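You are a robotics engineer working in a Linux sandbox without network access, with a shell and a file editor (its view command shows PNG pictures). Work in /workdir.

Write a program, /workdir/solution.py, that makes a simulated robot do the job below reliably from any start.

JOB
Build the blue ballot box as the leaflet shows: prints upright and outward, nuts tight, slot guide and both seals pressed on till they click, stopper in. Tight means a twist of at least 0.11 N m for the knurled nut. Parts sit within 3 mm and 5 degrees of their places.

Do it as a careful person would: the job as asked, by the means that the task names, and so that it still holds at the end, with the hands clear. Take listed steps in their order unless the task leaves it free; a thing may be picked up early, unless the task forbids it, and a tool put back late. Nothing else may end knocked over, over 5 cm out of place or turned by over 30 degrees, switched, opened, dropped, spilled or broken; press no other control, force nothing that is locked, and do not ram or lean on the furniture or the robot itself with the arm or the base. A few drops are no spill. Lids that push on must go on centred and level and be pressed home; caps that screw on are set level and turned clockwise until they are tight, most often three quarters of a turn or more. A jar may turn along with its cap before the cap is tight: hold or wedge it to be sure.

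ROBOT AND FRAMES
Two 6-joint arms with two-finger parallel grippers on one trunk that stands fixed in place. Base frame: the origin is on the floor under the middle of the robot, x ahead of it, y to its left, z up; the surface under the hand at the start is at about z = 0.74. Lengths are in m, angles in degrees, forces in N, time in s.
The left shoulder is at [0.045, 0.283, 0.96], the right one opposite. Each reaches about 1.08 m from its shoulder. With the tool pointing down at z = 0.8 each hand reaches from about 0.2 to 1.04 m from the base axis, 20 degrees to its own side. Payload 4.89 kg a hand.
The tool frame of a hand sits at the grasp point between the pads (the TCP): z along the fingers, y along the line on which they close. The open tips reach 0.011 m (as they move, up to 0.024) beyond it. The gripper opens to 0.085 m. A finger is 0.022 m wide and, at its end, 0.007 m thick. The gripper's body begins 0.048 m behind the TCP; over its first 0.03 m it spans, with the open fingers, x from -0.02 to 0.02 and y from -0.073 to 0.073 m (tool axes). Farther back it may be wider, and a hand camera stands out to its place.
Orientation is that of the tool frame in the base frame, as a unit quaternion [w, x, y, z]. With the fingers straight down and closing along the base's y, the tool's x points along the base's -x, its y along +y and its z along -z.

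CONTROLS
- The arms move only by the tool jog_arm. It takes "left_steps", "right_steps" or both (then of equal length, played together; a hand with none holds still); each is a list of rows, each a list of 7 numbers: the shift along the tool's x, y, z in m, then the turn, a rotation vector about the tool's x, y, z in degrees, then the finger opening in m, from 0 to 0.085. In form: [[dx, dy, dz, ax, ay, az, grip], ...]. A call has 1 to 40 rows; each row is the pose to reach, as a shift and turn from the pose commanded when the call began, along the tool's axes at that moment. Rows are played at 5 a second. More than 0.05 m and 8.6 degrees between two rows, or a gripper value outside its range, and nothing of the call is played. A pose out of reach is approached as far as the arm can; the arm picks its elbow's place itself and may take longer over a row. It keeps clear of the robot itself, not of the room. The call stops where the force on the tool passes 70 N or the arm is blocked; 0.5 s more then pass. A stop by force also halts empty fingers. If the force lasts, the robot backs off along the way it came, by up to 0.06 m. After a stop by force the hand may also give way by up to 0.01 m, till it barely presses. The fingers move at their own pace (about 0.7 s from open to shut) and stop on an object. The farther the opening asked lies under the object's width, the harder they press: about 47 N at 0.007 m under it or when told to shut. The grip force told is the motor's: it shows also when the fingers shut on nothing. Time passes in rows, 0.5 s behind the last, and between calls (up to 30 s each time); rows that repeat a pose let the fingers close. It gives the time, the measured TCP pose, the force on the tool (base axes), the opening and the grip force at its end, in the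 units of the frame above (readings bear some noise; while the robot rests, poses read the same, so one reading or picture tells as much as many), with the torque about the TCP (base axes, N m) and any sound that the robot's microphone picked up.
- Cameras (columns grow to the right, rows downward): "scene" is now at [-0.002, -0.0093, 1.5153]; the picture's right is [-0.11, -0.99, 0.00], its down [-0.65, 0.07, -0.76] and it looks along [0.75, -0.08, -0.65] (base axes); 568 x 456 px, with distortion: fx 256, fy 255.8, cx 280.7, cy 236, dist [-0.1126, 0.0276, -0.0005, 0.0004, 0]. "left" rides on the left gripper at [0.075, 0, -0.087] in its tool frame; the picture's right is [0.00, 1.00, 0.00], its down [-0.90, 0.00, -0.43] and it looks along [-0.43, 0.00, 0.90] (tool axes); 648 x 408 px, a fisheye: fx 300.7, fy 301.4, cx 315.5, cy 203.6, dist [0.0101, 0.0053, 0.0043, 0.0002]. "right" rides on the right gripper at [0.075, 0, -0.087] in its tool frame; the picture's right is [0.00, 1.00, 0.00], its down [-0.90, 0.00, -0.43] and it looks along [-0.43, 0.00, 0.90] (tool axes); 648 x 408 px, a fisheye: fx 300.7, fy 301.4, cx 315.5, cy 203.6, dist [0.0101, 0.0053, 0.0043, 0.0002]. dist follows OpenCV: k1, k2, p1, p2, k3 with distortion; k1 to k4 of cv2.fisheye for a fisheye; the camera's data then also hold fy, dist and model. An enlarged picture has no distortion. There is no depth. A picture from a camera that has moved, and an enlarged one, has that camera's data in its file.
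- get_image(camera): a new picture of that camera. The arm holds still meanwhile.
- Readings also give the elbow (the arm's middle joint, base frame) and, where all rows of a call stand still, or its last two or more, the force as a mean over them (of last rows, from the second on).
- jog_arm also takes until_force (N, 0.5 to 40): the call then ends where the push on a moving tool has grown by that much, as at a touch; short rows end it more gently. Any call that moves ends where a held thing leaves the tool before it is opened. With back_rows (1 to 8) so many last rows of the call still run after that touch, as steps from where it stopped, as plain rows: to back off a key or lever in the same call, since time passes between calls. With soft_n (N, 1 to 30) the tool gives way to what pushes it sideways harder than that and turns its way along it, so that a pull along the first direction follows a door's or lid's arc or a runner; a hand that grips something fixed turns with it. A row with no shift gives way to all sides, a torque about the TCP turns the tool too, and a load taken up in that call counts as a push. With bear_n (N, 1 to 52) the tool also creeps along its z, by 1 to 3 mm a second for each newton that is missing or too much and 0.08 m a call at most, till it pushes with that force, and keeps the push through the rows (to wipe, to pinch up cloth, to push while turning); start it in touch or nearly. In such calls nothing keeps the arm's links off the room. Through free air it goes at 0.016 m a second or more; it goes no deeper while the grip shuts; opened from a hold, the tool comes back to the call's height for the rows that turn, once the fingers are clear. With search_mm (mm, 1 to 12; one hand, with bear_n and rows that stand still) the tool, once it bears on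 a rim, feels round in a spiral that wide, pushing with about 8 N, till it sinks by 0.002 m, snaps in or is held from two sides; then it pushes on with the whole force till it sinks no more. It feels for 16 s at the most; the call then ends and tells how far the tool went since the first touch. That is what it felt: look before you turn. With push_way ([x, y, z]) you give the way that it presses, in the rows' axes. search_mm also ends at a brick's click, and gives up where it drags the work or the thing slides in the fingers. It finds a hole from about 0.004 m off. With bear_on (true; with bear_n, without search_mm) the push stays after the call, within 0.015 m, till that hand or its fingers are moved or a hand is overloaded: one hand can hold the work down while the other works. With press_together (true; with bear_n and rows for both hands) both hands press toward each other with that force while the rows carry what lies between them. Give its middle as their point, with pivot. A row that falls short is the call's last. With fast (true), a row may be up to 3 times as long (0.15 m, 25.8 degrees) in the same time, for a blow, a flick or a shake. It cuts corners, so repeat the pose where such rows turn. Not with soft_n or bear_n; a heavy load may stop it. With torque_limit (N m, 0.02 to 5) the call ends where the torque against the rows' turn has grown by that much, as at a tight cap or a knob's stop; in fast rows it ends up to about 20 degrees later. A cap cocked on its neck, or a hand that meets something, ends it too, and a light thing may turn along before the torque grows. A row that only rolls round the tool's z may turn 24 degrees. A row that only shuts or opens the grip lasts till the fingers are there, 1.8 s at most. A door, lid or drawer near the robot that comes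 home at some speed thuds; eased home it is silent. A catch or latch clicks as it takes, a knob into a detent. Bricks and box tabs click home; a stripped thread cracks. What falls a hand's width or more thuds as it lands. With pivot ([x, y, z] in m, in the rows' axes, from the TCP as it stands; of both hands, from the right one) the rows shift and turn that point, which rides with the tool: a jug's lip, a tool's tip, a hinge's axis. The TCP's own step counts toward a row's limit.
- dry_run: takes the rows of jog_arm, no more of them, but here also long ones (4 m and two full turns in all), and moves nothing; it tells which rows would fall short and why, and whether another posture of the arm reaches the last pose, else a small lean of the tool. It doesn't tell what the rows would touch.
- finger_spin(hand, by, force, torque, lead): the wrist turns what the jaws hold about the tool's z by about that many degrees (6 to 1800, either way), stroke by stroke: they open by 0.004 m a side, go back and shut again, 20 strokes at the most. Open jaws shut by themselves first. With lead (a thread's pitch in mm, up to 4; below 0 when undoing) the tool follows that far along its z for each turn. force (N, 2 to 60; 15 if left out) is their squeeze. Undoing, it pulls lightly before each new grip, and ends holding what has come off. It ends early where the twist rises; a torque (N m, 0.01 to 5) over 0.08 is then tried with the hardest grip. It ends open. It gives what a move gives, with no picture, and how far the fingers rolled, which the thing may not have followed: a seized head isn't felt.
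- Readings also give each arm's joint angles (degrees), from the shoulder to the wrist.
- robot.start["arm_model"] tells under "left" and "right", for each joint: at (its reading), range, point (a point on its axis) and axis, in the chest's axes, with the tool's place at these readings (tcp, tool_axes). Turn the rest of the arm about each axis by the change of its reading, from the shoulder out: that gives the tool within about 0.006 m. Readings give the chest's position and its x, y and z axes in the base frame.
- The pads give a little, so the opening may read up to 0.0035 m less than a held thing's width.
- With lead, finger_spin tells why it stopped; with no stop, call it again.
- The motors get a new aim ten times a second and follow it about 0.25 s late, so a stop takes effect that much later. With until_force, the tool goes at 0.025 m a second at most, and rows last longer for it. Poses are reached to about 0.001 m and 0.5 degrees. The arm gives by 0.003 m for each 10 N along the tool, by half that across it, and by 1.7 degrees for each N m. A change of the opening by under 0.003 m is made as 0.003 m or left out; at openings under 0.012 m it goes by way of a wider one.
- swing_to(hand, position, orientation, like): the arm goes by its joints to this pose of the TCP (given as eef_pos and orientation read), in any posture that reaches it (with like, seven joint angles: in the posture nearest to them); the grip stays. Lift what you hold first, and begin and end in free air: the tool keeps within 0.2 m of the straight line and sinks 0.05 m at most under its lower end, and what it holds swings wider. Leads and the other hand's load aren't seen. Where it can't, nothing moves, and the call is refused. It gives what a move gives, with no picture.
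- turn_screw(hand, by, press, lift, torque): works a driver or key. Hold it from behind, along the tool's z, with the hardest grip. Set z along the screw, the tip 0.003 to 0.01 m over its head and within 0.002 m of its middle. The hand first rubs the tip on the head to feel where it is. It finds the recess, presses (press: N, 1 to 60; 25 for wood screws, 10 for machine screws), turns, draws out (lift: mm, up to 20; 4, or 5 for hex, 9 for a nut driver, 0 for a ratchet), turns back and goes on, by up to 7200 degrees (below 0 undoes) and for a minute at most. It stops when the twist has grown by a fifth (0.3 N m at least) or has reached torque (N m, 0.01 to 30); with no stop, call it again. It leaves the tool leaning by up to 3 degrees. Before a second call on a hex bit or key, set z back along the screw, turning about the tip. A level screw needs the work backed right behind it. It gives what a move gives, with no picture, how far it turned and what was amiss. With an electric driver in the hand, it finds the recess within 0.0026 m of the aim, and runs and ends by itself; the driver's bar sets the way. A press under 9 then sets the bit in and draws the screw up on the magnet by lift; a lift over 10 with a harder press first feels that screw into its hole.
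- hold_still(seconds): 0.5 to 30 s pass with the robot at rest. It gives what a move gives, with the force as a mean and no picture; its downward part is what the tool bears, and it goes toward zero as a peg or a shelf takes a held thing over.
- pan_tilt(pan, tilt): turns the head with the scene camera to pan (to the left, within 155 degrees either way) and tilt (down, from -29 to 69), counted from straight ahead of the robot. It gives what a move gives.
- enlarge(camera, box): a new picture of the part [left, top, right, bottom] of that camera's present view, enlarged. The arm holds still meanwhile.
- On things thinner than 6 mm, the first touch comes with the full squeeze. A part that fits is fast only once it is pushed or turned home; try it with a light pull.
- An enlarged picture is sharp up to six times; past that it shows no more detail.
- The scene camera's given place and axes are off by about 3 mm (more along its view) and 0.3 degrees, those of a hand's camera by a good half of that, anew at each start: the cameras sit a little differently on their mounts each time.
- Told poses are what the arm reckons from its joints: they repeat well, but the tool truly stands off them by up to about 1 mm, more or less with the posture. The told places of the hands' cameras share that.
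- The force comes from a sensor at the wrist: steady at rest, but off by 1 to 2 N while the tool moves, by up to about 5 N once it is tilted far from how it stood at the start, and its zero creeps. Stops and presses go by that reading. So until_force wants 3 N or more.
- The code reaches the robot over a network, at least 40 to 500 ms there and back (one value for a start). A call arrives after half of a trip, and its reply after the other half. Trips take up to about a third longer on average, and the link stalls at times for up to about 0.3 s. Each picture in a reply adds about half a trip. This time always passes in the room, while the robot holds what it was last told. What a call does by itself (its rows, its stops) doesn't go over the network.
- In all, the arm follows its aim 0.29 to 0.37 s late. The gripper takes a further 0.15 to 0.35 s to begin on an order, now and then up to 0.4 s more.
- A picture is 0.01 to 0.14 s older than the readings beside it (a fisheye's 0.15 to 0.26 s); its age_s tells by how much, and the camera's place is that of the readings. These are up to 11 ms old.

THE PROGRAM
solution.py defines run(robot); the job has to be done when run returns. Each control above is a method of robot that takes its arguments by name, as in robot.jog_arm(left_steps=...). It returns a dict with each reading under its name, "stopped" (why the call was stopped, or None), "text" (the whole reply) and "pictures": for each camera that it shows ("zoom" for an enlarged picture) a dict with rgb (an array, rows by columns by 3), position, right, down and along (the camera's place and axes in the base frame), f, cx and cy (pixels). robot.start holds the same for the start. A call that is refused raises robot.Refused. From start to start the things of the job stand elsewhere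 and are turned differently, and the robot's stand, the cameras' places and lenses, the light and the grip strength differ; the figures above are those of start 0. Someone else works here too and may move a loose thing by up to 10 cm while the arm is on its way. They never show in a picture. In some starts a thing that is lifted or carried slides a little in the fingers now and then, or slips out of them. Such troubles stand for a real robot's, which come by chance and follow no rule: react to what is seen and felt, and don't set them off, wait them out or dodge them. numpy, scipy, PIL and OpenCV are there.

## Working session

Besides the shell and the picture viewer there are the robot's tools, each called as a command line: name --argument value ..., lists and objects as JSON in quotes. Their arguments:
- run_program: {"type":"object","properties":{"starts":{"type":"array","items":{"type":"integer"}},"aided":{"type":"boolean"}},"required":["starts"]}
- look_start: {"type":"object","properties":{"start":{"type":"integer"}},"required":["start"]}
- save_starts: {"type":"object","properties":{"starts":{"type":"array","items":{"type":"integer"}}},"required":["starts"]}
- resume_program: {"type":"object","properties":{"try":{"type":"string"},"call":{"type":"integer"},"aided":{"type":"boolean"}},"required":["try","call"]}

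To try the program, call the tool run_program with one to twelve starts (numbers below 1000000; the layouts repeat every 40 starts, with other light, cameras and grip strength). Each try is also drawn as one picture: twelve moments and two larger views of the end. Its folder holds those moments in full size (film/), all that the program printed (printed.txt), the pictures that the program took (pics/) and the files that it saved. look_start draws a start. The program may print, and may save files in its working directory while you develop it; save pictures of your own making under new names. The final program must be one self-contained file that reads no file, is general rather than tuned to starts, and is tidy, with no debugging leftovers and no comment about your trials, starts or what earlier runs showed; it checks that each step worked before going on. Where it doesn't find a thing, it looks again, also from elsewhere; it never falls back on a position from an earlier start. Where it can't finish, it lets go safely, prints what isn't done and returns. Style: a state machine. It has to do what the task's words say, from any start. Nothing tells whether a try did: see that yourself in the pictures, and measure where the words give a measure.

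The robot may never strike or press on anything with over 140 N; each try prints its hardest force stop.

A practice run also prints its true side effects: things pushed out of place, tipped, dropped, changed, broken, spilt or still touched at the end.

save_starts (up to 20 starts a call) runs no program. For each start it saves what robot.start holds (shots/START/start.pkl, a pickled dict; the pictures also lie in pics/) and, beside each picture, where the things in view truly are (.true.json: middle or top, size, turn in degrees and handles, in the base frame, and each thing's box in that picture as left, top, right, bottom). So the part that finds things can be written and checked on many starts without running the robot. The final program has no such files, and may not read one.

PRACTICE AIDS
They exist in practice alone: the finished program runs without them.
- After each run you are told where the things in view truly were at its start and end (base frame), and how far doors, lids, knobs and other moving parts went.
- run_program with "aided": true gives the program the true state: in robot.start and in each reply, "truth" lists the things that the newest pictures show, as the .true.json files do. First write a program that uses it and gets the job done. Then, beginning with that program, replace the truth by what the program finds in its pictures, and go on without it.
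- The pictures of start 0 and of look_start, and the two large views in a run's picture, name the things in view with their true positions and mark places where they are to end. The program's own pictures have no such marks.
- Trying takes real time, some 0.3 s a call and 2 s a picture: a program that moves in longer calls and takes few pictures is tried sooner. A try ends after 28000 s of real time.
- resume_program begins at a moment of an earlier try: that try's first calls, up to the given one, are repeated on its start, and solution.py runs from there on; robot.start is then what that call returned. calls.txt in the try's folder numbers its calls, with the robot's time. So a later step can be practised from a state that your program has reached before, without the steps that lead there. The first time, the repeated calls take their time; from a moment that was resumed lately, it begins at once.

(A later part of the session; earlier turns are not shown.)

```bash
cd /workdir/dev; cat p5_arm.py p6_bench.py
```

```text
# ---------------------------------------------------------------- the arms

UPPER_ARM, FOREARM, WRIST_LINK, WRIST_SIDE, HAND_LONG = 0.425, 0.392, 0.1, 0.134, 0.242
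WIDE, BERTH = 0.085, 0.035
WRIST = Shape([block(38, 38, (-290, -190))])


class Trouble(Exception):
    """A step didn't work out; missed is the thing that wasn't where it should be, if any."""

    def __init__(self, text, missed=None):
        super().__init__(text)
        self.missed = missed


def rod_box(a, b, radius):
    along = unit(b - a)
    flat = unit(np.cross(UP, along))
    return np.concatenate([(a + b) / 2, [norm(b - a) / 2 + radius, radius, radius], along, flat, np.cross(along, flat)])


class Arm:
    """One arm with its gripper and camera."""

    def __init__(self, robot, name):
        self.robot, self.name = robot, name
        start = robot.start
        self.side = 1 if name == "left" else -1
        self.shoulder = np.add(start["chest position"], start["arm_model"][name]["point"][0])
        self.lens = start["pictures"][name]
        self.load, self.hold = None, None
        self.heard = []
        self.read(start)
        self.aim = self.pose
        self.mount = inv(self.pose) @ camera_of(self.lens)
        self.mount_error, self.trust = np.eye(4), 0.0
        self.grip = WIDE

    def read(self, reply):
        w, x, y, z = reply[self.name + "_orientation"]
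        self.pose = at(*reply[self.name + "_eef_pos"])
        self.pose[:3, :3] = Rotation.from_quat([x, y, z, w]).as_matrix()
        self.gap = reply[self.name + "_finger_gap"]
        self.force = np.array(reply.get(self.name + "_mean force", reply[self.name + "_contact_force"]))
        self.heard += [line for line in reply.get("text", "").splitlines() if line.startswith("heard")]
        if self.load:
            self.load.pose = self.pose @ self.hold
        return reply

    def wrist(self, position, z):
        """The wrist's centre, the way of the link that leads to it, and the arm plane's normal."""
        centre = position - HAND_LONG * z
        x, y = (centre - self.shoulder)[:2]
        heading = np.arctan2(y, x) + self.side * np.arcsin(min(1.0, WRIST_SIDE / np.hypot(x, y)))
        normal = np.array([-np.sin(heading), np.cos(heading), 0.0])
        return centre, unit(np.cross(z, normal)), normal

    def twist(self, T):
        """The angle of the last joint at that pose."""
        link = self.wrist(T[:3, 3], T[:3, 2])[1]
        return np.degrees(np.arctan2(-link @ T[:3, 1], -link @ T[:3, 0]))

    def tool(self, position, z, twist):
        link = self.wrist(position, z)[1]
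        T = at(*position)
        T[:3, :3] = np.stack([-link, np.cross(link, z), z], 1)
        return T @ rz(-twist)

    def slack(self, T):
        """How much farther the arm could stretch at that pose."""
        centre, link, normal = self.wrist(T[:3, 3], T[:3, 2])
        return UPPER_ARM + FOREARM - norm(np.cross(centre - WRIST_LINK * link - self.shoulder, normal))

    def links(self, T):
        """Boxes round the forearm and the wrist at that pose."""
        centre, link, normal = self.wrist(T[:3, 3], T[:3, 2])
        knee = centre - WRIST_LINK * link
        end = knee + self.side * WRIST_SIDE * normal
        span = min(norm(end - self.shoulder), UPPER_ARM + FOREARM)
        way = unit(end - self.shoulder)
        along = (UPPER_ARM ** 2 - FOREARM ** 2 + span ** 2) / (2 * span)
        elbow = self.shoulder + along * way + np.sqrt(max(0.0, UPPER_ARM ** 2 - along ** 2)) * np.cross(way, normal)
        return np.array([rod_box(elbow, end, 0.045), rod_box(end, knee, 0.05), rod_box(knee, centre, 0.05)])

    def body(self, T, gap):
        """Boxes round the arm's end, the hand and what it holds at that pose."""
        load = [self.load.shape.boxes(T @ self.hold)] if self.load else []
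        return np.vstack([self.links(T), hand_shape(gap).boxes(T)] + load)

    def strain(self, poses, gap, obstacles):
        """How awkward these poses are for the hand; infinite where it can't take them."""
        slack = min(self.slack(T) for T in poses)
        twist = max(abs(self.twist(T)) for T in poses) if slack > 4 * MM else np.inf
        if twist > 172:
            return np.inf
        hand = [hand_shape(gap).boxes(T) for T in poses]
        fingers = np.vstack([boxes[:4] for boxes in hand])
        rest = np.vstack([boxes[4:] for boxes in hand] + [self.links(T) for T in poses])
        cost = twist / 400 + max(0, 1 - slack / 0.025)
        for boxes, least, ample in ((fingers, MM, 8 * MM), (rest, 5 * MM, 14 * MM)):
            room = clearance(boxes, obstacles)
            if min(room, (boxes[:, 2] - extents(boxes)[:, 2]).min() - TABLE) < least:
                return np.inf
            cost += 2 * max(0, 1 - room / ample)
        return cost

    def space(self, T, berth=BERTH):
        """Boxes that the other arm has to keep out of while this one is at that pose."""
        wrist = np.vstack([self.links(T), WRIST.boxes(T)])
        wrist[:, 3:6] += berth
        return np.vstack([wrist, self.body(T, self.gap)])

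    def within_reach(self, T):
        """The pose, drawn toward the shoulder as far as the reach asks."""
        while self.slack(T) < 3 * MM:
            T = at(*unit((self.shoulder - T[:3, 3]) * [1, 1, 0]) * 4 * MM) @ T
        return T

    def line(self, a, b, step=0.04):
        """Poses from a to b along a straight line, with the last joint turning within its range."""
        ta, tb = self.twist(a), self.twist(b)
        for count in itertools.count(int(max(apart(a, b) / step, angle_between(a, b) / 8)) + 1):
            poses = [self.tool(a[:3, 3] + s * (b - a)[:3, 3], unit(a[:3, 2] + s * (b - a)[:3, 2]), ta + s * (tb - ta))
                     for s in np.arange(1, count + 1) / count]
            if count > 80 or max(map(angle_between, [a] + poses, poses)) < 8:
                return poses

    def play(self, poses, **options):
        """Moves through these poses; gives the last reply."""
        for first in range(0, len(poses), 20):
            batch = poses[first:first + 20]
            steps = [inv(self.aim) @ T for T in batch]
            rows = [[*map(float, T[:3, 3]), *map(float, rotvec_of(T)), float(self.grip)] for T in steps]
            reply = self.read(self.robot.jog_arm(**{self.name + "_steps": rows}, **options))
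            if "hand out of reach" in reply["text"]:
                self.aim = self.pose
                raise Trouble(f"the {self.name} hand can't get there")
            self.aim = self.pose if reply["stopped"] else batch[-1]
            if reply["stopped"]:
                break
        return reply

    def route(self, goal, obstacles):
        """The stops of the lowest free way to the goal: straight, or up, over and down; None if there is none."""
        gap = self.gap if self.load else max(self.gap, self.grip)

        def room(T):
            return clearance(self.body(T, gap), obstacles)

        def free(a, b, margin):
            return all(room(self.within_reach(T)) > margin for T in self.line(a, b, 0.025))

        start = self.aim
        if free(start, goal, 12 * MM):
            return [goal]
        for height in np.arange(min(start[2, 3], goal[2, 3]), 1.2, 0.02):
            a, b = (self.within_reach(at(z=max(0.0, height - T[2, 3])) @ T) for T in (start, goal))
            if (min(room(a), room(b)) > 20 * MM and free(a, b, 20 * MM)
                    and all(free(T, up, min(room(T), 8 * MM) - 4 * MM) for T, up in ((start, a), (goal, b)))):
                return [a, b, goal]
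        return None

    def travel(self, stops):
        path, last = [], self.aim
        for stop in stops:
            if apart(last, stop) > MM or angle_between(last, stop) > 0.5:
                path += [self.within_reach(T) for T in self.line(last, stop)] + [stop]
            last = stop
        self.arrive(path + [last])

    def shift(self, goal, step=0.02):
        """A short straight move in free air."""
        self.arrive(self.line(self.aim, goal, step) + [goal] * 2)

    def arrive(self, path):
        stopped = self.play(path)["stopped"]
        if not stopped and apart(self.pose, self.aim) > 2.5 * MM:
            self.aim = self.pose
            stopped = self.play(self.line(self.aim, path[-1]) + path[-1:])["stopped"]
        self.check_load()
        if stopped or apart(self.pose, path[-1]) > 6 * MM:
            raise Trouble(f"the {self.name} hand was held up on its way")

    def fingers(self, grip):
        self.grip = grip
        self.play([self.aim] * 2)

    def grips(self, width):
        """Whether the fingers have stopped on something of about that width."""
        return max(0.5 * width, width - 4 * MM) < self.gap < width + 3 * MM

    def clicked(self):
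        """Whether a catch was heard to take, and not to let go since."""
        sounds = [word for line in self.heard for word in line.replace(",", " ").split() if word in ("snap", "click", "pop")]
        return bool(sounds) and sounds[-1] != "pop"

    def check_load(self):
        if self.load and not self.grips(self.load.width):
            lost, self.load = self.load, None
            raise Trouble(f"the {lost.kind} has left the fingers", lost)

    def sink(self, depths, force):
        """Goes straight down by these depths till it meets that force; tells if it did."""
        met = self.play([at(z=-depth) @ self.aim for depth in depths], until_force=force)["stopped"]
        self.check_load()
        return bool(met)

    def roll(self, angle, sinking=0.0, **options):
        """Turns the hand about its own axis; tells if it was stopped."""
        steps = np.linspace(0, 1, int(abs(angle) / 23) + 2)
        return bool(self.play([self.aim @ at(z=sinking * s) @ rz(angle * s) for s in steps], **options)["stopped"])

    def view(self, points, margin=12):
        """An enlarged picture of the region where these points lie."""
        local = apply(inv(self.pose @ self.mount), points)
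        angle = np.arctan2(norm(local[:, :2]), local[:, 2])
        uv = unit(local[:, :2]) * angle[:, None] * self.lens["f"] + [self.lens["cx"], self.lens["cy"]]
        size = np.array(self.lens["rgb"].shape[1::-1])
        low, high = np.clip(uv.min(0) - margin, 0, size), np.clip(uv.max(0) + margin, 0, size)
        half = np.clip((high - low).max() / 2, 54, size.min() / 2)
        middle = np.clip((low + high) / 2, half, size - half)
        box = [int(v) for v in (*(middle - half), *(middle + half))]
        picture = self.robot.enlarge(camera=self.name, box=box)["pictures"]["zoom"]
        view = View(picture, self.pose @ self.mount_error @ inv(self.pose) @ camera_of(picture))
        view.screens = [(hand_shape(self.gap), self.pose)]
        return view

    def sighting(self, point, distance, yaw, tilt):
        """The pose from which the camera has that point just above its fingers."""
        T = pointing(yaw, tilt)
        return at(*(point - apply(T @ self.mount @ rx(9), [0, 0, distance]))) @ T

    def calibrate(self):
        """Finds how the camera truly sits from where the open fingers show."""
        pads = Shape([], [apply(inv(self.mount), line) for line in pad_outlines(self.gap)])
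        camera = self.pose @ self.mount
        view = self.view(apply(camera, pads.points))
        view.screens = []
        seen, share = locate([view], pads, camera, [2 * MM, 2 * MM, 3.5 * MM, 0.15, 0.15, 0.15], tries=8)
        if share > self.trust:
            self.mount_error, self.trust = self.mount @ inv(seen) @ self.pose @ self.mount_error, share


# ---------------------------------------------------------------- the things on the table

COUNTS = {"base": 1, "top": 1, "rack": 1, "post": 4, "guide": 1, "stopper": 1, "stand": 1, "seal": 2, "nut": 4}
PANELS = ("window", "printed")
ROUND = ("nut", "seal")
WORK_DEPTH = 0.47
BACKDROP = Shape([block((0, 300), (0, 1800), (50, 300))])
CLUTTER = Shape([block(250, (0, 500), (0, 68))])


class Thing:
    def __init__(self, kind, pose, carrier=None):
        self.kind, self.shape, self.pose, self.carrier = kind, SHAPES[kind], pose, carrier
        self.fitted = False
        self.width = 0.0

    def boxes(self):
        return self.shape.boxes(self.pose)

    def spread(self, scale=1.0):
        """How far a fit may take it from where it is thought to be."""
        if self.kind in ROUND:
            return RESTING * [scale, scale, 1, 1, 1, 0.01]
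        if self.kind in PANELS:
            return RESTING * [0.5 * scale, 0.5 * scale, 1, 2, 1, 0.5 * scale]
        if lean_of(self.pose) > 45:
            return np.array([2 * MM * scale, 0.5 * MM, 2 * MM * scale, 2, 1.5 * scale, 0.2])
        return RESTING * [scale, scale, 1, 6 if self.kind == "stopper" else 1, 1, scale]


class Bench:
    """What is known of the table and the things on it."""

    def __init__(self):
        self.things = []
        self.edge = MAP_CORNER[0]
        self.last_seen = {}
        self.behind, self.beside = np.zeros((2, 0, 15))

    def all(self, kind):
        return [thing for thing in self.things if thing.kind == kind]

    def one(self, kind):
        return self.all(kind)[0]

    def loose(self, kind):
        return [thing for thing in self.all(kind) if not thing.fitted]

    def add(self, kind, pose, carrier=None):
        self.things.append(Thing(kind, pose, carrier))
        return self.things[-1]

    def forget(self, thing):
        self.things.remove(thing)
        self.last_seen[thing.kind] = thing.pose[:2, 3]

    def with_riders(self, thing):
        """The thing and all that it carries."""
        return [thing] + [each for rider in self.things if rider.carrier is thing for each in self.with_riders(rider)]

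    def move(self, thing, pose):
        """Sets a thing's pose; what it carries and what it is fitted to go along."""
        change = pose @ inv(thing.pose)
        while thing.fitted:
            thing = thing.carrier
        for each in self.with_riders(thing):
            each.pose = change @ each.pose

    def boxes(self, *without):
        return np.vstack([self.behind, self.beside] + [thing.boxes() for thing in self.things if thing not in without])

    def fence(self):
        """Marks off what stands behind the work, where the top plate may lie farthest back, and to the left of it."""
        back = self.edge + WORK_DEPTH
        for top in self.loose("top"):
            x, y, _ = apply(top.pose, TOP.corners).max(0) + 0.04
            self.behind = np.vstack([BACKDROP.boxes(at(back, y, TABLE)), BACKDROP.boxes(at(max(back, x), -0.9, TABLE))])
        for rack in self.all("rack"):
            self.beside = CLUTTER.boxes(at(self.edge + 0.25, rack.pose[1, 3] + 0.17, TABLE))

    def screens(self, *without):
        return [(thing.shape, thing.pose) for thing in self.things if thing not in without]

    def root(self, thing):
        return self.root(thing.carrier) if thing.carrier else thing

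    def find_moved(self, root, view):
        """Looks for a carrier with all that it carries within 12 cm of its place; tells if it is elsewhere."""
        family = self.with_riders(root)
        shape = Shape([solid for thing in family for solid in thing.shape.moved(inv(root.pose) @ thing.pose).solids])
        spread, screens = RESTING * [5, 5, 1, 1, 1, 8], self.screens(*family)
        shifts = [(x, y) for x in range(-120, 121, 40) for y in range(-120, 121, 40) if np.hypot(x, y) < 130]
        pose, share = max((locate([view], shape, site(x, y) @ root.pose, spread, screens, 1) for x, y in shifts),
                          key=lambda fit: fit[1])
        moved = share > 0.45 and (apart(pose, root.pose) > 4 * MM or angle_between(pose, root.pose) > 3)
        if moved:
            self.move(root, pose)
        return moved

    def missing(self):
        return [kind for kind, count in COUNTS.items() if len(self.all(kind)) < count]

    def survey(self, views):
        """Finds in these views what isn't known yet."""
        for kind in self.missing():
            for pose, share in find(kind, views, self.screens(), self.edge):
                taken = kind != "stand" and any(apart(pose, thing.pose) < 0.018 for thing in self.things)
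                if share > (0.42 if kind == "nut" else 0.55) and not taken and kind in self.missing():
                    self.add(kind, pose)
                    self.last_seen.pop(kind, None)
        if self.all("rack") and not self.all("window"):
            for slot, kind in zip(RACK_SLOTS, RACK_PANELS):
                pose = self.one("rack").pose @ slot
                self.add(kind, pose @ rz(180 * (pose[1, 0] > 0)), self.one("rack"))
        if len(self.loose("post")) == 4 and not self.all("holder"):
            feet = np.array([post.pose[:3, 3] for post in self.all("post")])
            way = np.linalg.svd(feet - feet.mean(0))[2][0]
            guess = at(*feet.mean(0)[:2], TABLE) @ rz(np.degrees(np.arctan2(way[1], way[0])))
            holder = self.add("holder", best_fit(views, HOLDER, [(guess, RESTING * [2, 2, 1, 1, 1, 1])], self.screens())[0])
            for post in self.all("post"):
                post.carrier = holder
        self.fence()


# ---------------------------------------------------------------- grips and seats

Grip = collections.namedtuple("Grip", "pose width cost")
STAND_OFF = 0.07
SPARE = 14 * MM
HANDOVER_INSET = 55


def pinches(width, low, high, sites, tilts=(0, 10, 20, 30, 40), cost=0.0):
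    """Grips across y at these sites of a part, with the pads covering the heights low to high (mm); the first tilt is best."""
    grips = []
    for tilt in tilts:
        slope, aside = np.radians(abs(tilt)), 0.15 * tilt
        inset = ((high - low) / 2 - (10 - abs(aside)) * np.sin(slope)) / np.cos(slope)
        tool = site(z=(high + low) / 2) @ pointing(0, tilt) @ site(-aside, 0, inset) @ at(z=-finger_tip(width * MM))
        grips += [Grip(T @ tool, width * MM, cost + abs(tilt - tilts[0]) / 30) for T in sites]
    return grips


def all_round(step, T=np.eye(4)):
    return [T @ rz(turn) for turn in range(0, 360, step)]


RIM_SITES = [T for turn, y in ((0, 78.7), (90, 103.7), (180, 78.7), (270, 103.7)) for x in (-30, 0, 30)
             for T in all_round(180, rz(turn) @ site(x, y))]
GRIPS = {
    "base": pinches(3.9, FLOOR + 1.5, RIM, RIM_SITES, (0, -10, 10)),
    "rack": pinches(20, 12, 29, [T for x in (-40, 40) for T in all_round(180, site(x, -58, 0, 90))], (0, 15, 30)),
    "post": pinches(22, 84, 110, all_round(90)),
    "window": pinches(3, 88, 109, [site(14 - 58)], (40, 50)),
    "printed": pinches(3, 88, 109, [site(14 - 83)], (40, 50, 30, 20)),
    "top": [grip for roll in (0, 12, -12, 24, -24)
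            for grip in pinches(9, -15, 15, all_round(180, site(0, 14, 35) @ rx(roll)), (0, 10, 20, 30), abs(roll) / 20)],
    "nut": pinches(19.5, 3.5, 14, all_round(15)),
    "seal": pinches(16, 3.5, 15, all_round(15)),
    "guide": pinches(28, 9, 19, all_round(180)),
    "stopper": pinches(11.6, 14.5, 28, all_round(180))
    + [grip for lean, s in itertools.product((45, 60), (-1, 1))
       for grip in pinches(33.6, 0, 0, all_round(180, site(0, s, 22) @ rx(-lean * s) @ rz(90)), (0,), lean / 20)],
}
LIFTS = {"base": 0, "rack": 0, "post": 0.045, "window": 0.035, "printed": 0.035, "top": 0.03, "nut": 0.025,
         "seal": 0.025, "guide": 0.025, "stopper": 0.03}


def taking_over(kind):
    """The right hand's grip on a panel, near enough to one end for its camera to see that edge."""
    return pinches(3, 88, 109, [site(SHAPES[kind].high[0] / MM - HANDOVER_INSET, turn=180)], (0,))[0]


def approach(T):
    """The poses that a hand passes when it comes to T along its fingers."""
    return [T @ at(z=-d) for d in (0, 0.02, 0.045, STAND_OFF)]


def lifting(kind, T):
    """The poses that a hand passes when it grips such a part at T and lifts it."""
    return approach(T) + [at(z=LIFTS[kind]) @ T]


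class Seat:
    """Where a part belongs on its host, and how far above that it enters and first comes to rest (mm)."""

    def __init__(self, kind, host, pose, symmetry, entry, rest=0.0, corner=None):
        self.kind, self.host, self.pose, self.symmetry, self.corner = kind, host, pose, symmetry, corner
        self.entry, self.rest = entry * MM, rest * MM
        self.hover = self.entry + (12 if corner is None else 22) * MM
        self.part = None
        self.done = False

    def poses(self, bench):
        return all_round(self.symmetry, bench.one(self.host).pose @ self.pose)

    def way(self, pose):
        """The part's poses from over the seat down into it."""
        return [at(z=self.hover) @ pose, at(z=self.rest) @ pose]


def box_seats():
    deck = FLOOR + POST_HIGH
    over = deck + PLATE
    rods = [(k, *CORNERS[k], ROD_TIPS[k]) for k in (0, 2, 1, 3)]
    seats = [Seat("post", "base", site(x, y, FLOOR), 90, tip - FLOOR) for k, x, y, tip in rods]
    seats += [Seat("window", "base", rz(turn) @ site(0, -90, FLOOR), 180, POST_HIGH) for turn in (90, 270)]
    seats += [Seat("printed", "base", rz(turn) @ site(0, -65, FLOOR), 360, POST_HIGH) for turn in (0, 180)]
    seats += [Seat("top", "base", site(z=deck), 180, max(ROD_TIPS) - deck)]
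    seats += [Seat("nut", "base", site(x, y, over), 45, tip - over, 5, k) for k, x, y, tip in rods]
    seats += [Seat("seal", "base", site(x, y, tip - 9.2), 45, 9.2, 1.1, k) for k, x, y, tip in rods[:2]]
    seats += [Seat("guide", "top", site(0, SLOT_Y, PLATE - 7), 180, 7, 1.2)]
    return seats + [Seat("stopper", "guide", site(z=9), 180, 10)]
```

```bash
cd /workdir/dev; cat p7_plan.py p9_job.py debug.py
```

```text
# ---------------------------------------------------------------- planning

def way_strain(arm, way, tool, width, obstacles):
    """How awkward it is to carry a part along that way and let go at its end; tool is the hand's pose on it."""
    poses = [pose @ tool for pose in way]
    return arm.strain(poses[:-1] + approach(poses[-1]), width + 8 * MM, obstacles) if way else 0.0


def best_grip(arm, thing, ways, here, there):
    """The easiest grip that takes the thing from among the boxes here along one of the ways among those there."""
    best, choice, easiest_way = np.inf, None, 0.0
    for grip in sorted(GRIPS[thing.kind], key=lambda grip: grip.cost):
        if grip.cost + easiest_way >= best:
            break
        T = thing.pose @ grip.pose
        taking = grip.cost + arm.strain(lifting(thing.kind, T), grip.width + SPARE, here)
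        if taking + easiest_way < best:
            costs = [way_strain(arm, way, grip.pose, grip.width, there) for way in ways]
            if taking + min(costs) < best:
                best, choice, easiest_way = taking + min(costs), (grip, ways[np.argmin(costs)]), 0.8 * min(costs)
    return choice


def can_take(arm, thing, obstacles):
    return any(arm.strain(lifting(thing.kind, thing.pose @ grip.pose), grip.width + SPARE, obstacles) < np.inf
               for grip in GRIPS[thing.kind])


def sliding(start, goal, step=0.01):
    """Poses along the table from start to goal."""
    shift, turn = (goal - start)[:3, 3], wrap(yaw_of(goal) - yaw_of(start))
    count = int(max(norm(shift) / step, abs(turn) * 0.002 / step)) + 1
    return [at(*shift * s) @ start @ rz(turn * s) for s in np.arange(1, count + 1) / count]


def swept(shape, start, goal):
    return np.vstack([shape.boxes(T) for T in sliding(start, goal, 0.015)])


def slides(pose, distance, turn, step):
    """Poses round this one within that distance and turn, each with its cost, the nearest first."""
    line = step * np.arange(-int(distance / step), int(distance / step) + 1)
    moves = [(np.hypot(x, y) + 0.002 * abs(a), x, y, a) for x in line for y in line for a in range(-turn, turn + 1, 5)
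             if np.hypot(x, y) <= distance]
    return ((cost, at(x, y) @ pose @ rz(a)) for cost, x, y, a in sorted(moves))


def can_slide(bench, thing, goal, fixtures):
    """Whether the thing stays on the table and keeps off the fixtures on its way to the goal."""
    margin = min(8 * MM, clearance(thing.boxes(), fixtures) - MM)
    return (apply(goal, thing.shape.corners)[:, 0].min() > bench.edge + 0.01
            and clearance(swept(thing.shape, thing.pose, goal), fixtures) > margin)


def can_build(arm, seats, pose, margin):
    """Whether the arm, pointing down, can work at every rod and side of a base that stands there."""
    if any(arm.slack(pose @ site(x, y, 200) @ DOWN) < margin for x, y in CORNERS):
        return False
    for seat in seats:
        if seat.kind in PANELS:
            tools = [seat.way(T)[0] @ taking_over(seat.kind).pose for T in all_round(seat.symmetry, pose @ seat.pose)]
            if not any(arm.slack(T) > margin and abs(arm.twist(T)) < 172 - 600 * margin for T in tools):
                return False
    return True


def small_parts(bench):
    return [thing for kind in ("nut", "seal", "guide", "stopper") for thing in bench.loose(kind)]


def base_place(bench, arm, seats):
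    """Where to build: where the base stands, or else the place in reach that is easiest to slide it to."""
    base = bench.one("base")
    hemmed_in = [thing for thing in small_parts(bench)
                 if clearance(base.boxes(), thing.boxes()) < 0.05 and not can_take(arm, thing, bench.boxes(thing))]
    if can_build(arm, seats, base.pose, 8 * MM) and not hemmed_in:
        return base.pose
    small = [thing for thing in small_parts(bench) if thing not in hemmed_in]
    fixtures = bench.boxes(base, *small)
    best, choice = np.inf, None
    for cost, pose in slides(base.pose, 0.24, 45, 0.012):
        if cost >= best:
            break
        if (can_build(arm, seats, pose, 14 * MM) and can_slide(bench, base, pose, fixtures)
                and all(clearance(BASE.boxes(pose), thing.boxes()) >= 0.05 for thing in hemmed_in)):
            path = swept(BASE, base.pose, pose)
            cost += 0.03 * sum(clearance(path, thing.boxes()) < 8 * MM for thing in small)
            if cost < best:
                best, choice = cost, pose
    if choice is None:
        raise Trouble("there is no room for the base within reach")
    return choice


def rack_place(bench, arm):
    """Where the rack has to stand for its panels to be in reach, with as small a move as will do."""
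    rack = bench.one("rack")
    family = bench.with_riders(rack)
    fixtures = bench.boxes(*family, *small_parts(bench))

    def in_reach(pose, panel, margin):
        ways = (lifting(panel.kind, pose @ inv(rack.pose) @ panel.pose @ grip.pose) for grip in GRIPS[panel.kind])
        return any(min(map(arm.slack, way)) > margin and arm.strain(way, SPARE, fixtures) < np.inf for way in ways)

    if all(in_reach(rack.pose, panel, 7 * MM) for panel in family[1:]):
        return rack.pose
    for margin in (16 * MM, 9 * MM):
        for _, pose in slides(rack.pose, 0.035, 20, 0.007):
            if all(in_reach(pose, panel, margin) for panel in family[:0:-1]) and can_slide(bench, rack, pose, fixtures):
                return pose
    raise Trouble("the panels are out of reach")


def in_the_way(bench, arm, goal):
    """A small part that lies where the base has to go, or that the finished box would shut in."""
    base = bench.one("base")
    path, box = swept(BASE, base.pose, goal), FINISHED.boxes(goal)
    for thing in small_parts(bench):
        blocks = goal is not base.pose and clearance(path, thing.boxes()) < 8 * MM
        shut_in = not can_take(arm, thing, np.vstack([bench.boxes(thing, base), box]))
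        if (blocks or shut_in) and can_take(arm, thing, bench.boxes(thing)):
            return thing
    return None


def free_places(bench, arm, thing, avoid=(), count=4):
    """Upright poses for the thing on free spots of the table, the nearest first."""
    others = bench.boxes(thing)
    turns = range(0, 360, 90 if lean_of(thing.pose) > 45 else 360)
    spots = [(x, y) for x in np.arange(bench.edge + 0.05, bench.edge + 0.4, 0.025) for y in np.arange(-0.72, 0.3, 0.025)]
    places = []
    for spot in sorted(spots, key=lambda spot: norm(spot - thing.pose[:2, 3])):
        for turn in turns if arm.slack(at(*spot, TABLE + 0.1) @ DOWN) > 0.03 else ():
            pose = at(*spot, TABLE) @ rz(yaw_of(thing.pose) + turn)
            boxes = thing.shape.boxes(pose)
            if ((boxes[:, 0] - extents(boxes)[:, 0]).min() > bench.edge + 0.02
                    and clearance(boxes, others) > 0.03 and clearance(boxes, avoid) >= 0.05):
                places.append(pose)
        if len(places) >= count * len(turns):
            break
    if not places:
        raise Trouble(f"there is no free spot for the {thing.kind}")
    return places


# ---------------------------------------------------------------- the job

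State = enum.Enum("State", "SURVEY MAKE_ROOM POSTS PANELS RACK TOP NUTS SEALS GUIDE STOPPER CHECK RECOVER GIVE_UP END")
FITTING = {State.POSTS: (["post"], State.PANELS), State.PANELS: (PANELS, State.TOP), State.TOP: (["top"], State.NUTS),
           State.NUTS: (["nut"], State.SEALS), State.SEALS: (["seal"], State.GUIDE),
           State.GUIDE: (["guide"], State.STOPPER), State.STOPPER: (["stopper"], State.CHECK)}
PATIENCE = 6


class Job:
    """The state machine: each state does one piece of work and gives the next state."""

    def __init__(self, robot):
        self.robot = robot
        self.builder = Builder(robot)
        self.bench = self.builder.bench
        self.seats = box_seats()
        self.state = self.interrupted = State.SURVEY
        self.trouble, self.setbacks = None, 0

    def run(self):
        while self.state is not State.END:
            self.state = self.step()

    def step(self):
        handlers = {State.SURVEY: self.survey, State.MAKE_ROOM: self.make_room, State.RACK: self.draw_rack,
                    State.CHECK: self.check, State.RECOVER: self.recover, State.GIVE_UP: self.give_up}
        try:
            return handlers.get(self.state, self.fit_next)()
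        except (Trouble, self.robot.Refused) as trouble:
            print(f"{self.state.name}: {trouble}")
            if self.state is not State.RECOVER:
                self.interrupted = self.state
            self.trouble, self.setbacks = trouble, self.setbacks + 1
            return State.RECOVER if self.setbacks < PATIENCE else State.GIVE_UP

    def survey(self):
        views = self.builder.scan(SPOTS)
        self.bench.edge = table_edge(views)
        self.bench.survey(views)
        for kind in ("base", "top", "rack"):
            if not self.bench.all(kind):
                self.builder.search(kind)
        return State.MAKE_ROOM

    def make_room(self):
        """Clears small parts away and slides the base to where the right hand reaches all of it."""
        arm, base = self.builder.right, self.bench.one("base")
        goal = base_place(self.bench, arm, self.seats)
        avoid = np.vstack([swept(BASE, base.pose, goal), FINISHED.boxes(goal)])
        if arm.load:
            self.builder.put_away(arm, avoid)
        elif thing := in_the_way(self.bench, arm, goal):
            self.builder.put_aside(thing, avoid)
        elif goal is not base.pose:
            self.builder.slide(arm, base, goal)
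        else:
            return State.POSTS
        return State.MAKE_ROOM

    def draw_rack(self):
        """Draws the rack a little nearer, by an empty slot, where its other panels are out of reach."""
        rack = self.bench.one("rack")
        goal = rack_place(self.bench, self.builder.left)
        if goal is not rack.pose:
            self.builder.park(self.builder.right)
            self.builder.slide(self.builder.left, rack, goal)
        return State.PANELS

    def fit_next(self):
        kinds, following = FITTING[self.state]
        seat = next((seat for seat in self.seats if seat.kind in kinds and not seat.done), None)
        if not seat:
            return following
        if not seat.part:
            self.builder.right.heard.clear()
            self.builder.fit(seat)
        if seat.kind == "nut":
            self.builder.screw_down(seat)
        elif seat.kind in ("seal", "guide"):
            self.builder.press_home(seat)
        seat.done, self.setbacks = True, 0
        return State.RACK if self.state is State.PANELS else self.state

    def check(self):
        """Takes a last look at the finished box, and takes the hands away."""
        arm, top = self.builder.right, self.bench.one("top")
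        self.builder.go(arm, arm.within_reach(arm.sighting(top.pose[:3, 3], 0.28, 10, 0)))
        self.builder.update(arm, top)
        for seat in self.seats:
            if seat.kind in ("seal", "stopper"):
                self.builder.confirm(arm, seat.part)
        self.builder.park(arm)
        self.builder.park(self.builder.left)
        print("The ballot box is built.")
        return State.END

    def recover(self):
        """Draws the hands back, and finds again what was missed."""
        missed = getattr(self.trouble, "missed", None)
        for arm in sorted((self.builder.right, self.builder.left), key=lambda arm: bool(arm.load)):
            self.builder.draw_back(arm)
        if missed in self.bench.things and not any(missed is arm.load for arm in (self.builder.right, self.builder.left)):
            self.builder.find_again(missed)
        for seat in self.seats:
            if seat.part and seat.part not in self.bench.things:
                seat.part, seat.done = None, False
        return State.POSTS if self.interrupted is State.CHECK else self.interrupted

    def give_up(self):
        """Sets down what the hands hold, takes them away and tells what is left to do."""
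        for arm in (self.builder.right, self.builder.left):
            for action in (self.builder.draw_back, self.builder.put_away, self.builder.park):
                try:
                    action(arm)
                except (Trouble, self.robot.Refused) as trouble:
                    print(trouble)
        left = collections.Counter(seat.kind for seat in self.seats if not seat.done)
        print("Not done:", ", ".join(f"{count} x {kind}" for kind, count in left.items()) or "the last check")
        return State.END


def run(robot):
    Job(robot).run()


# ---- development only
import pickle, time, zlib, base64, traceback
np.set_printoptions(precision=4, suppress=True, linewidth=200)
LOG, TRACE, SPY, T0 = [], [], [], time.time()
def note(*a): TRACE.append('%4d %6.1f ' % (SPY[0].n, SPY[0].clock) + ' '.join(map(str, a)))
def say(*a): note(*a); print(TRACE[-1], flush=True)
def show(T): return '%.4f %.4f %.4f yaw %.2f lean %.2f' % (*T[:3, 3], yaw_of(T), lean_of(T))
def diff(A, B): return '%s %s' % (np.round((A - B)[:3, 3] * 1000, 1), np.round(rotvec_of(A @ inv(B)), 1))
def name_of(shape): return next((k for k, s in SHAPES.items() if s is shape), 'other')
class Spy:
    def __init__(s, robot): s.r, s.n, s.Refused, s.start, s.texts, s.clock = robot, 0, robot.Refused, robot.start, [], 0.0
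    def __getattr__(s, name):
        def call(**k):
            r = getattr(s.r, name)(**k); s.n += 1; s.clock = r.get('clock', s.clock)
            s.texts.append('%d %s %s\n%s\n' % (s.n, name, {a: (len(b), np.round(b[-1], 4).tolist()) if a.endswith('steps') else b for a, b in k.items()}, r['text']))
            odd = [l for l in r['text'].splitlines() if l.startswith(('heard', 'stopped'))]
            h = 'left' if 'left_steps' in k else 'right'
            if odd: note('     !', h, '; '.join(o.replace('stopped in ', '').replace('the force on the tool changed by as much as was asked', 'touch').split(';')[0] for o in odd)[:110], np.round(r[h + '_contact_force'], 1), 'z %.4f' % r[h + '_eef_pos'][2], 'gap', r[h + '_finger_gap'])
            return r
        return call
_view = Arm.view
def _logged(self, points, *a, **k):
    v = _view(self, points, *a, **k); v.index = len(LOG)
    LOG.append(dict(n=SPY[0].n, hand=self.name, tool=self.pose.copy(), gap=self.gap, camera=v.camera.copy(), fix=self.mount_error.copy(), fits=[],
                    f=v.f, cx=v.centre[0], cy=v.centre[1], jpg=cv2.imencode('.png', v.rgb.astype(np.uint8))[1]))
    return v
Arm.view = _logged
_fit_near = fit_near
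def fit_near(view, shape, pose, spreads, screens):
    shares = []
    global locate
    _locate = locate
    def locate(*a, **k):
        r = _locate(*a, **k); shares.append(r); return r
    try: seen = _fit_near(view, shape, pose, spreads, screens)
    finally: locate = _locate
    LOG[view.index]['fits'].append(dict(solids=[s.points for s in shape.solids], lines=shape.lines, prior=pose, spreads=spreads, fits=shares, seen=seen, camera=view.camera.copy(),
                                        screens=[(name_of(s), T) for s, T in screens]))
    note('   see v%d' % view.index, name_of(shape), [round(s, 2) for _, s in shares], diff(seen, pose) if seen is not None else 'NONE')
    return seen
def traced(cls, name, before=None, after=None):
    f = getattr(cls, name)
    def g(s, *a, **k):
        if before: note(' ', name, before(s, *a, **k))
        r = f(s, *a, **k)
        if after: note(' ', name, '->', after(s, r, *a, **k))
        return r
    setattr(cls, name, g)
traced(Builder, 'take', lambda s, arm, t, g: '%s %s at %s tilt %d' % (arm.name, t.kind, show(t.pose), lean_of(t.pose @ g.pose @ DOWN)), lambda s, r, arm, t, g: 'gap %.4f' % arm.gap)
traced(Builder, 'slide', lambda s, arm, t, goal: '%s %s' % (t.kind, diff(goal, t.pose)), lambda s, r, arm, t, goal: diff(t.pose, goal))
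traced(Builder, 'set_down', lambda s, arm, pose: show(pose))
traced(Builder, 'settle', None, lambda s, r, arm, pose: diff(arm.load.pose, pose))
traced(Builder, 'insert', None, lambda s, r, arm, seat, pose: diff(arm.load.pose, pose) + ' f %s' % arm.force)
traced(Builder, 'screw_down', None, lambda s, r, seat: show(seat.part.pose))
traced(Builder, 'press_home', lambda s, seat: s.right.heard, lambda s, r, seat: s.right.heard)
traced(Crew, 'search', lambda s, kind: kind)
traced(Crew, 'find_again', lambda s, t: t.kind)
traced(Arm, 'calibrate', None, lambda s, r: '%s %.2f %s' % (s.name, s.trust, diff(s.mount_error, np.eye(4))))
traced(Bench, 'survey', None, lambda s, r, views: 'edge %.3f missing %s\n' % (s.edge, s.missing()) + '\n'.join('      %s %s' % (t.kind, show(t.pose)) for t in s.things))
def checkpoint(job, spy):
    b = job.bench; T = b.things; ix = lambda t: T.index(t) if t in T else None
    S = dict(n=spy.n, bench=dict(b.__dict__, things=None), things=[dict(t.__dict__, shape=None, carrier=ix(t.carrier)) for t in T],
             arms=[dict(a.__dict__, robot=None, load=ix(a.load), lens=dict(a.lens, rgb=np.zeros(a.lens['rgb'].shape, np.uint8))) for a in (job.builder.right, job.builder.left)],
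             seats=[dict(s.__dict__, part=ix(s.part)) for s in job.seats], state=job.state.name, interrupted=job.interrupted.name,
             trouble=(str(job.trouble), ix(getattr(job.trouble, 'missed', None))))
    return zlib.compress(pickle.dumps(S))
def restore(job, blob, spy):
    S = pickle.loads(zlib.decompress(base64.b64decode(blob))); b = job.bench; b.__dict__.update(S['bench'], things=[]); spy.n = S['n']
    th = lambda i: None if i is None else b.things[i]
    for d in S['things']:
        t = b.add(d['kind'], d['pose']); t.__dict__.update(d, shape=t.shape)
    for t in b.things: t.carrier = th(t.carrier)
    for a, d in zip((job.builder.right, job.builder.left), S['arms']): a.__dict__.update(d, robot=spy, load=th(d['load']))
    for s, d in zip(job.seats, S['seats']): s.__dict__.update({k: v for k, v in d.items() if k in ('done', 'strokes')}, part=th(d['part']))
    job.state, job.interrupted, job.trouble = State[S['state']], State[S['interrupted']], Trouble(S['trouble'][0], th(S['trouble'][1]))
RESUME, STOP_AT = None, None
def run(robot):
    spy = Spy(robot); SPY[:] = [spy]; CP = {}
    if RESUME:
        class Stub: start = dict(robot.start, arm_model={h: dict(point=[[0, 0, 0]]) for h in ('left', 'right')}, pictures={h: dict(position=[0, 0, 0], right=[1, 0, 0], down=[0, 1, 0], along=[0, 0, 1]) for h in ('left', 'right')}, **{'chest position': [0, 0, 0]})
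        for h in ('left', 'right'): Stub.start.update({h + '_orientation': [1, 0, 0, 0], h + '_eef_pos': [0, 0, 0], h + '_finger_gap': 0, h + '_contact_force': [0, 0, 0]})
        spy.start = Stub.start
    job = Job(spy)
    if RESUME: restore(job, RESUME, spy)
    try:
        last = None
        while job.state is not State.END and job.state.name != STOP_AT:
            CP[spy.n] = checkpoint(job, spy)
            note('==', job.state.name, 'wall %d cpu %d' % (time.time() - T0, time.process_time()))
            before = job.trouble
            job.state = job.step()
            if job.trouble is not before: note('TROUBLE', job.trouble, '|', ' < '.join(f.name for f in traceback.extract_tb(job.trouble.__traceback__)[::-1] if f.name != 'g'))
        CP[spy.n] = checkpoint(job, spy)
        say('end wall %d cpu %d' % (time.time() - T0, time.process_time()))
    except Exception:
        traceback.print_exc(); note(traceback.format_exc())
    finally:
        pickle.dump(LOG, open('log.pkl', 'wb')); pickle.dump(CP, open('cp.pkl', 'wb'))
        open('trace.txt', 'w').write('\n'.join(TRACE) + '\n'); open('texts.txt', 'w').write('\n'.join(spy.texts))
```

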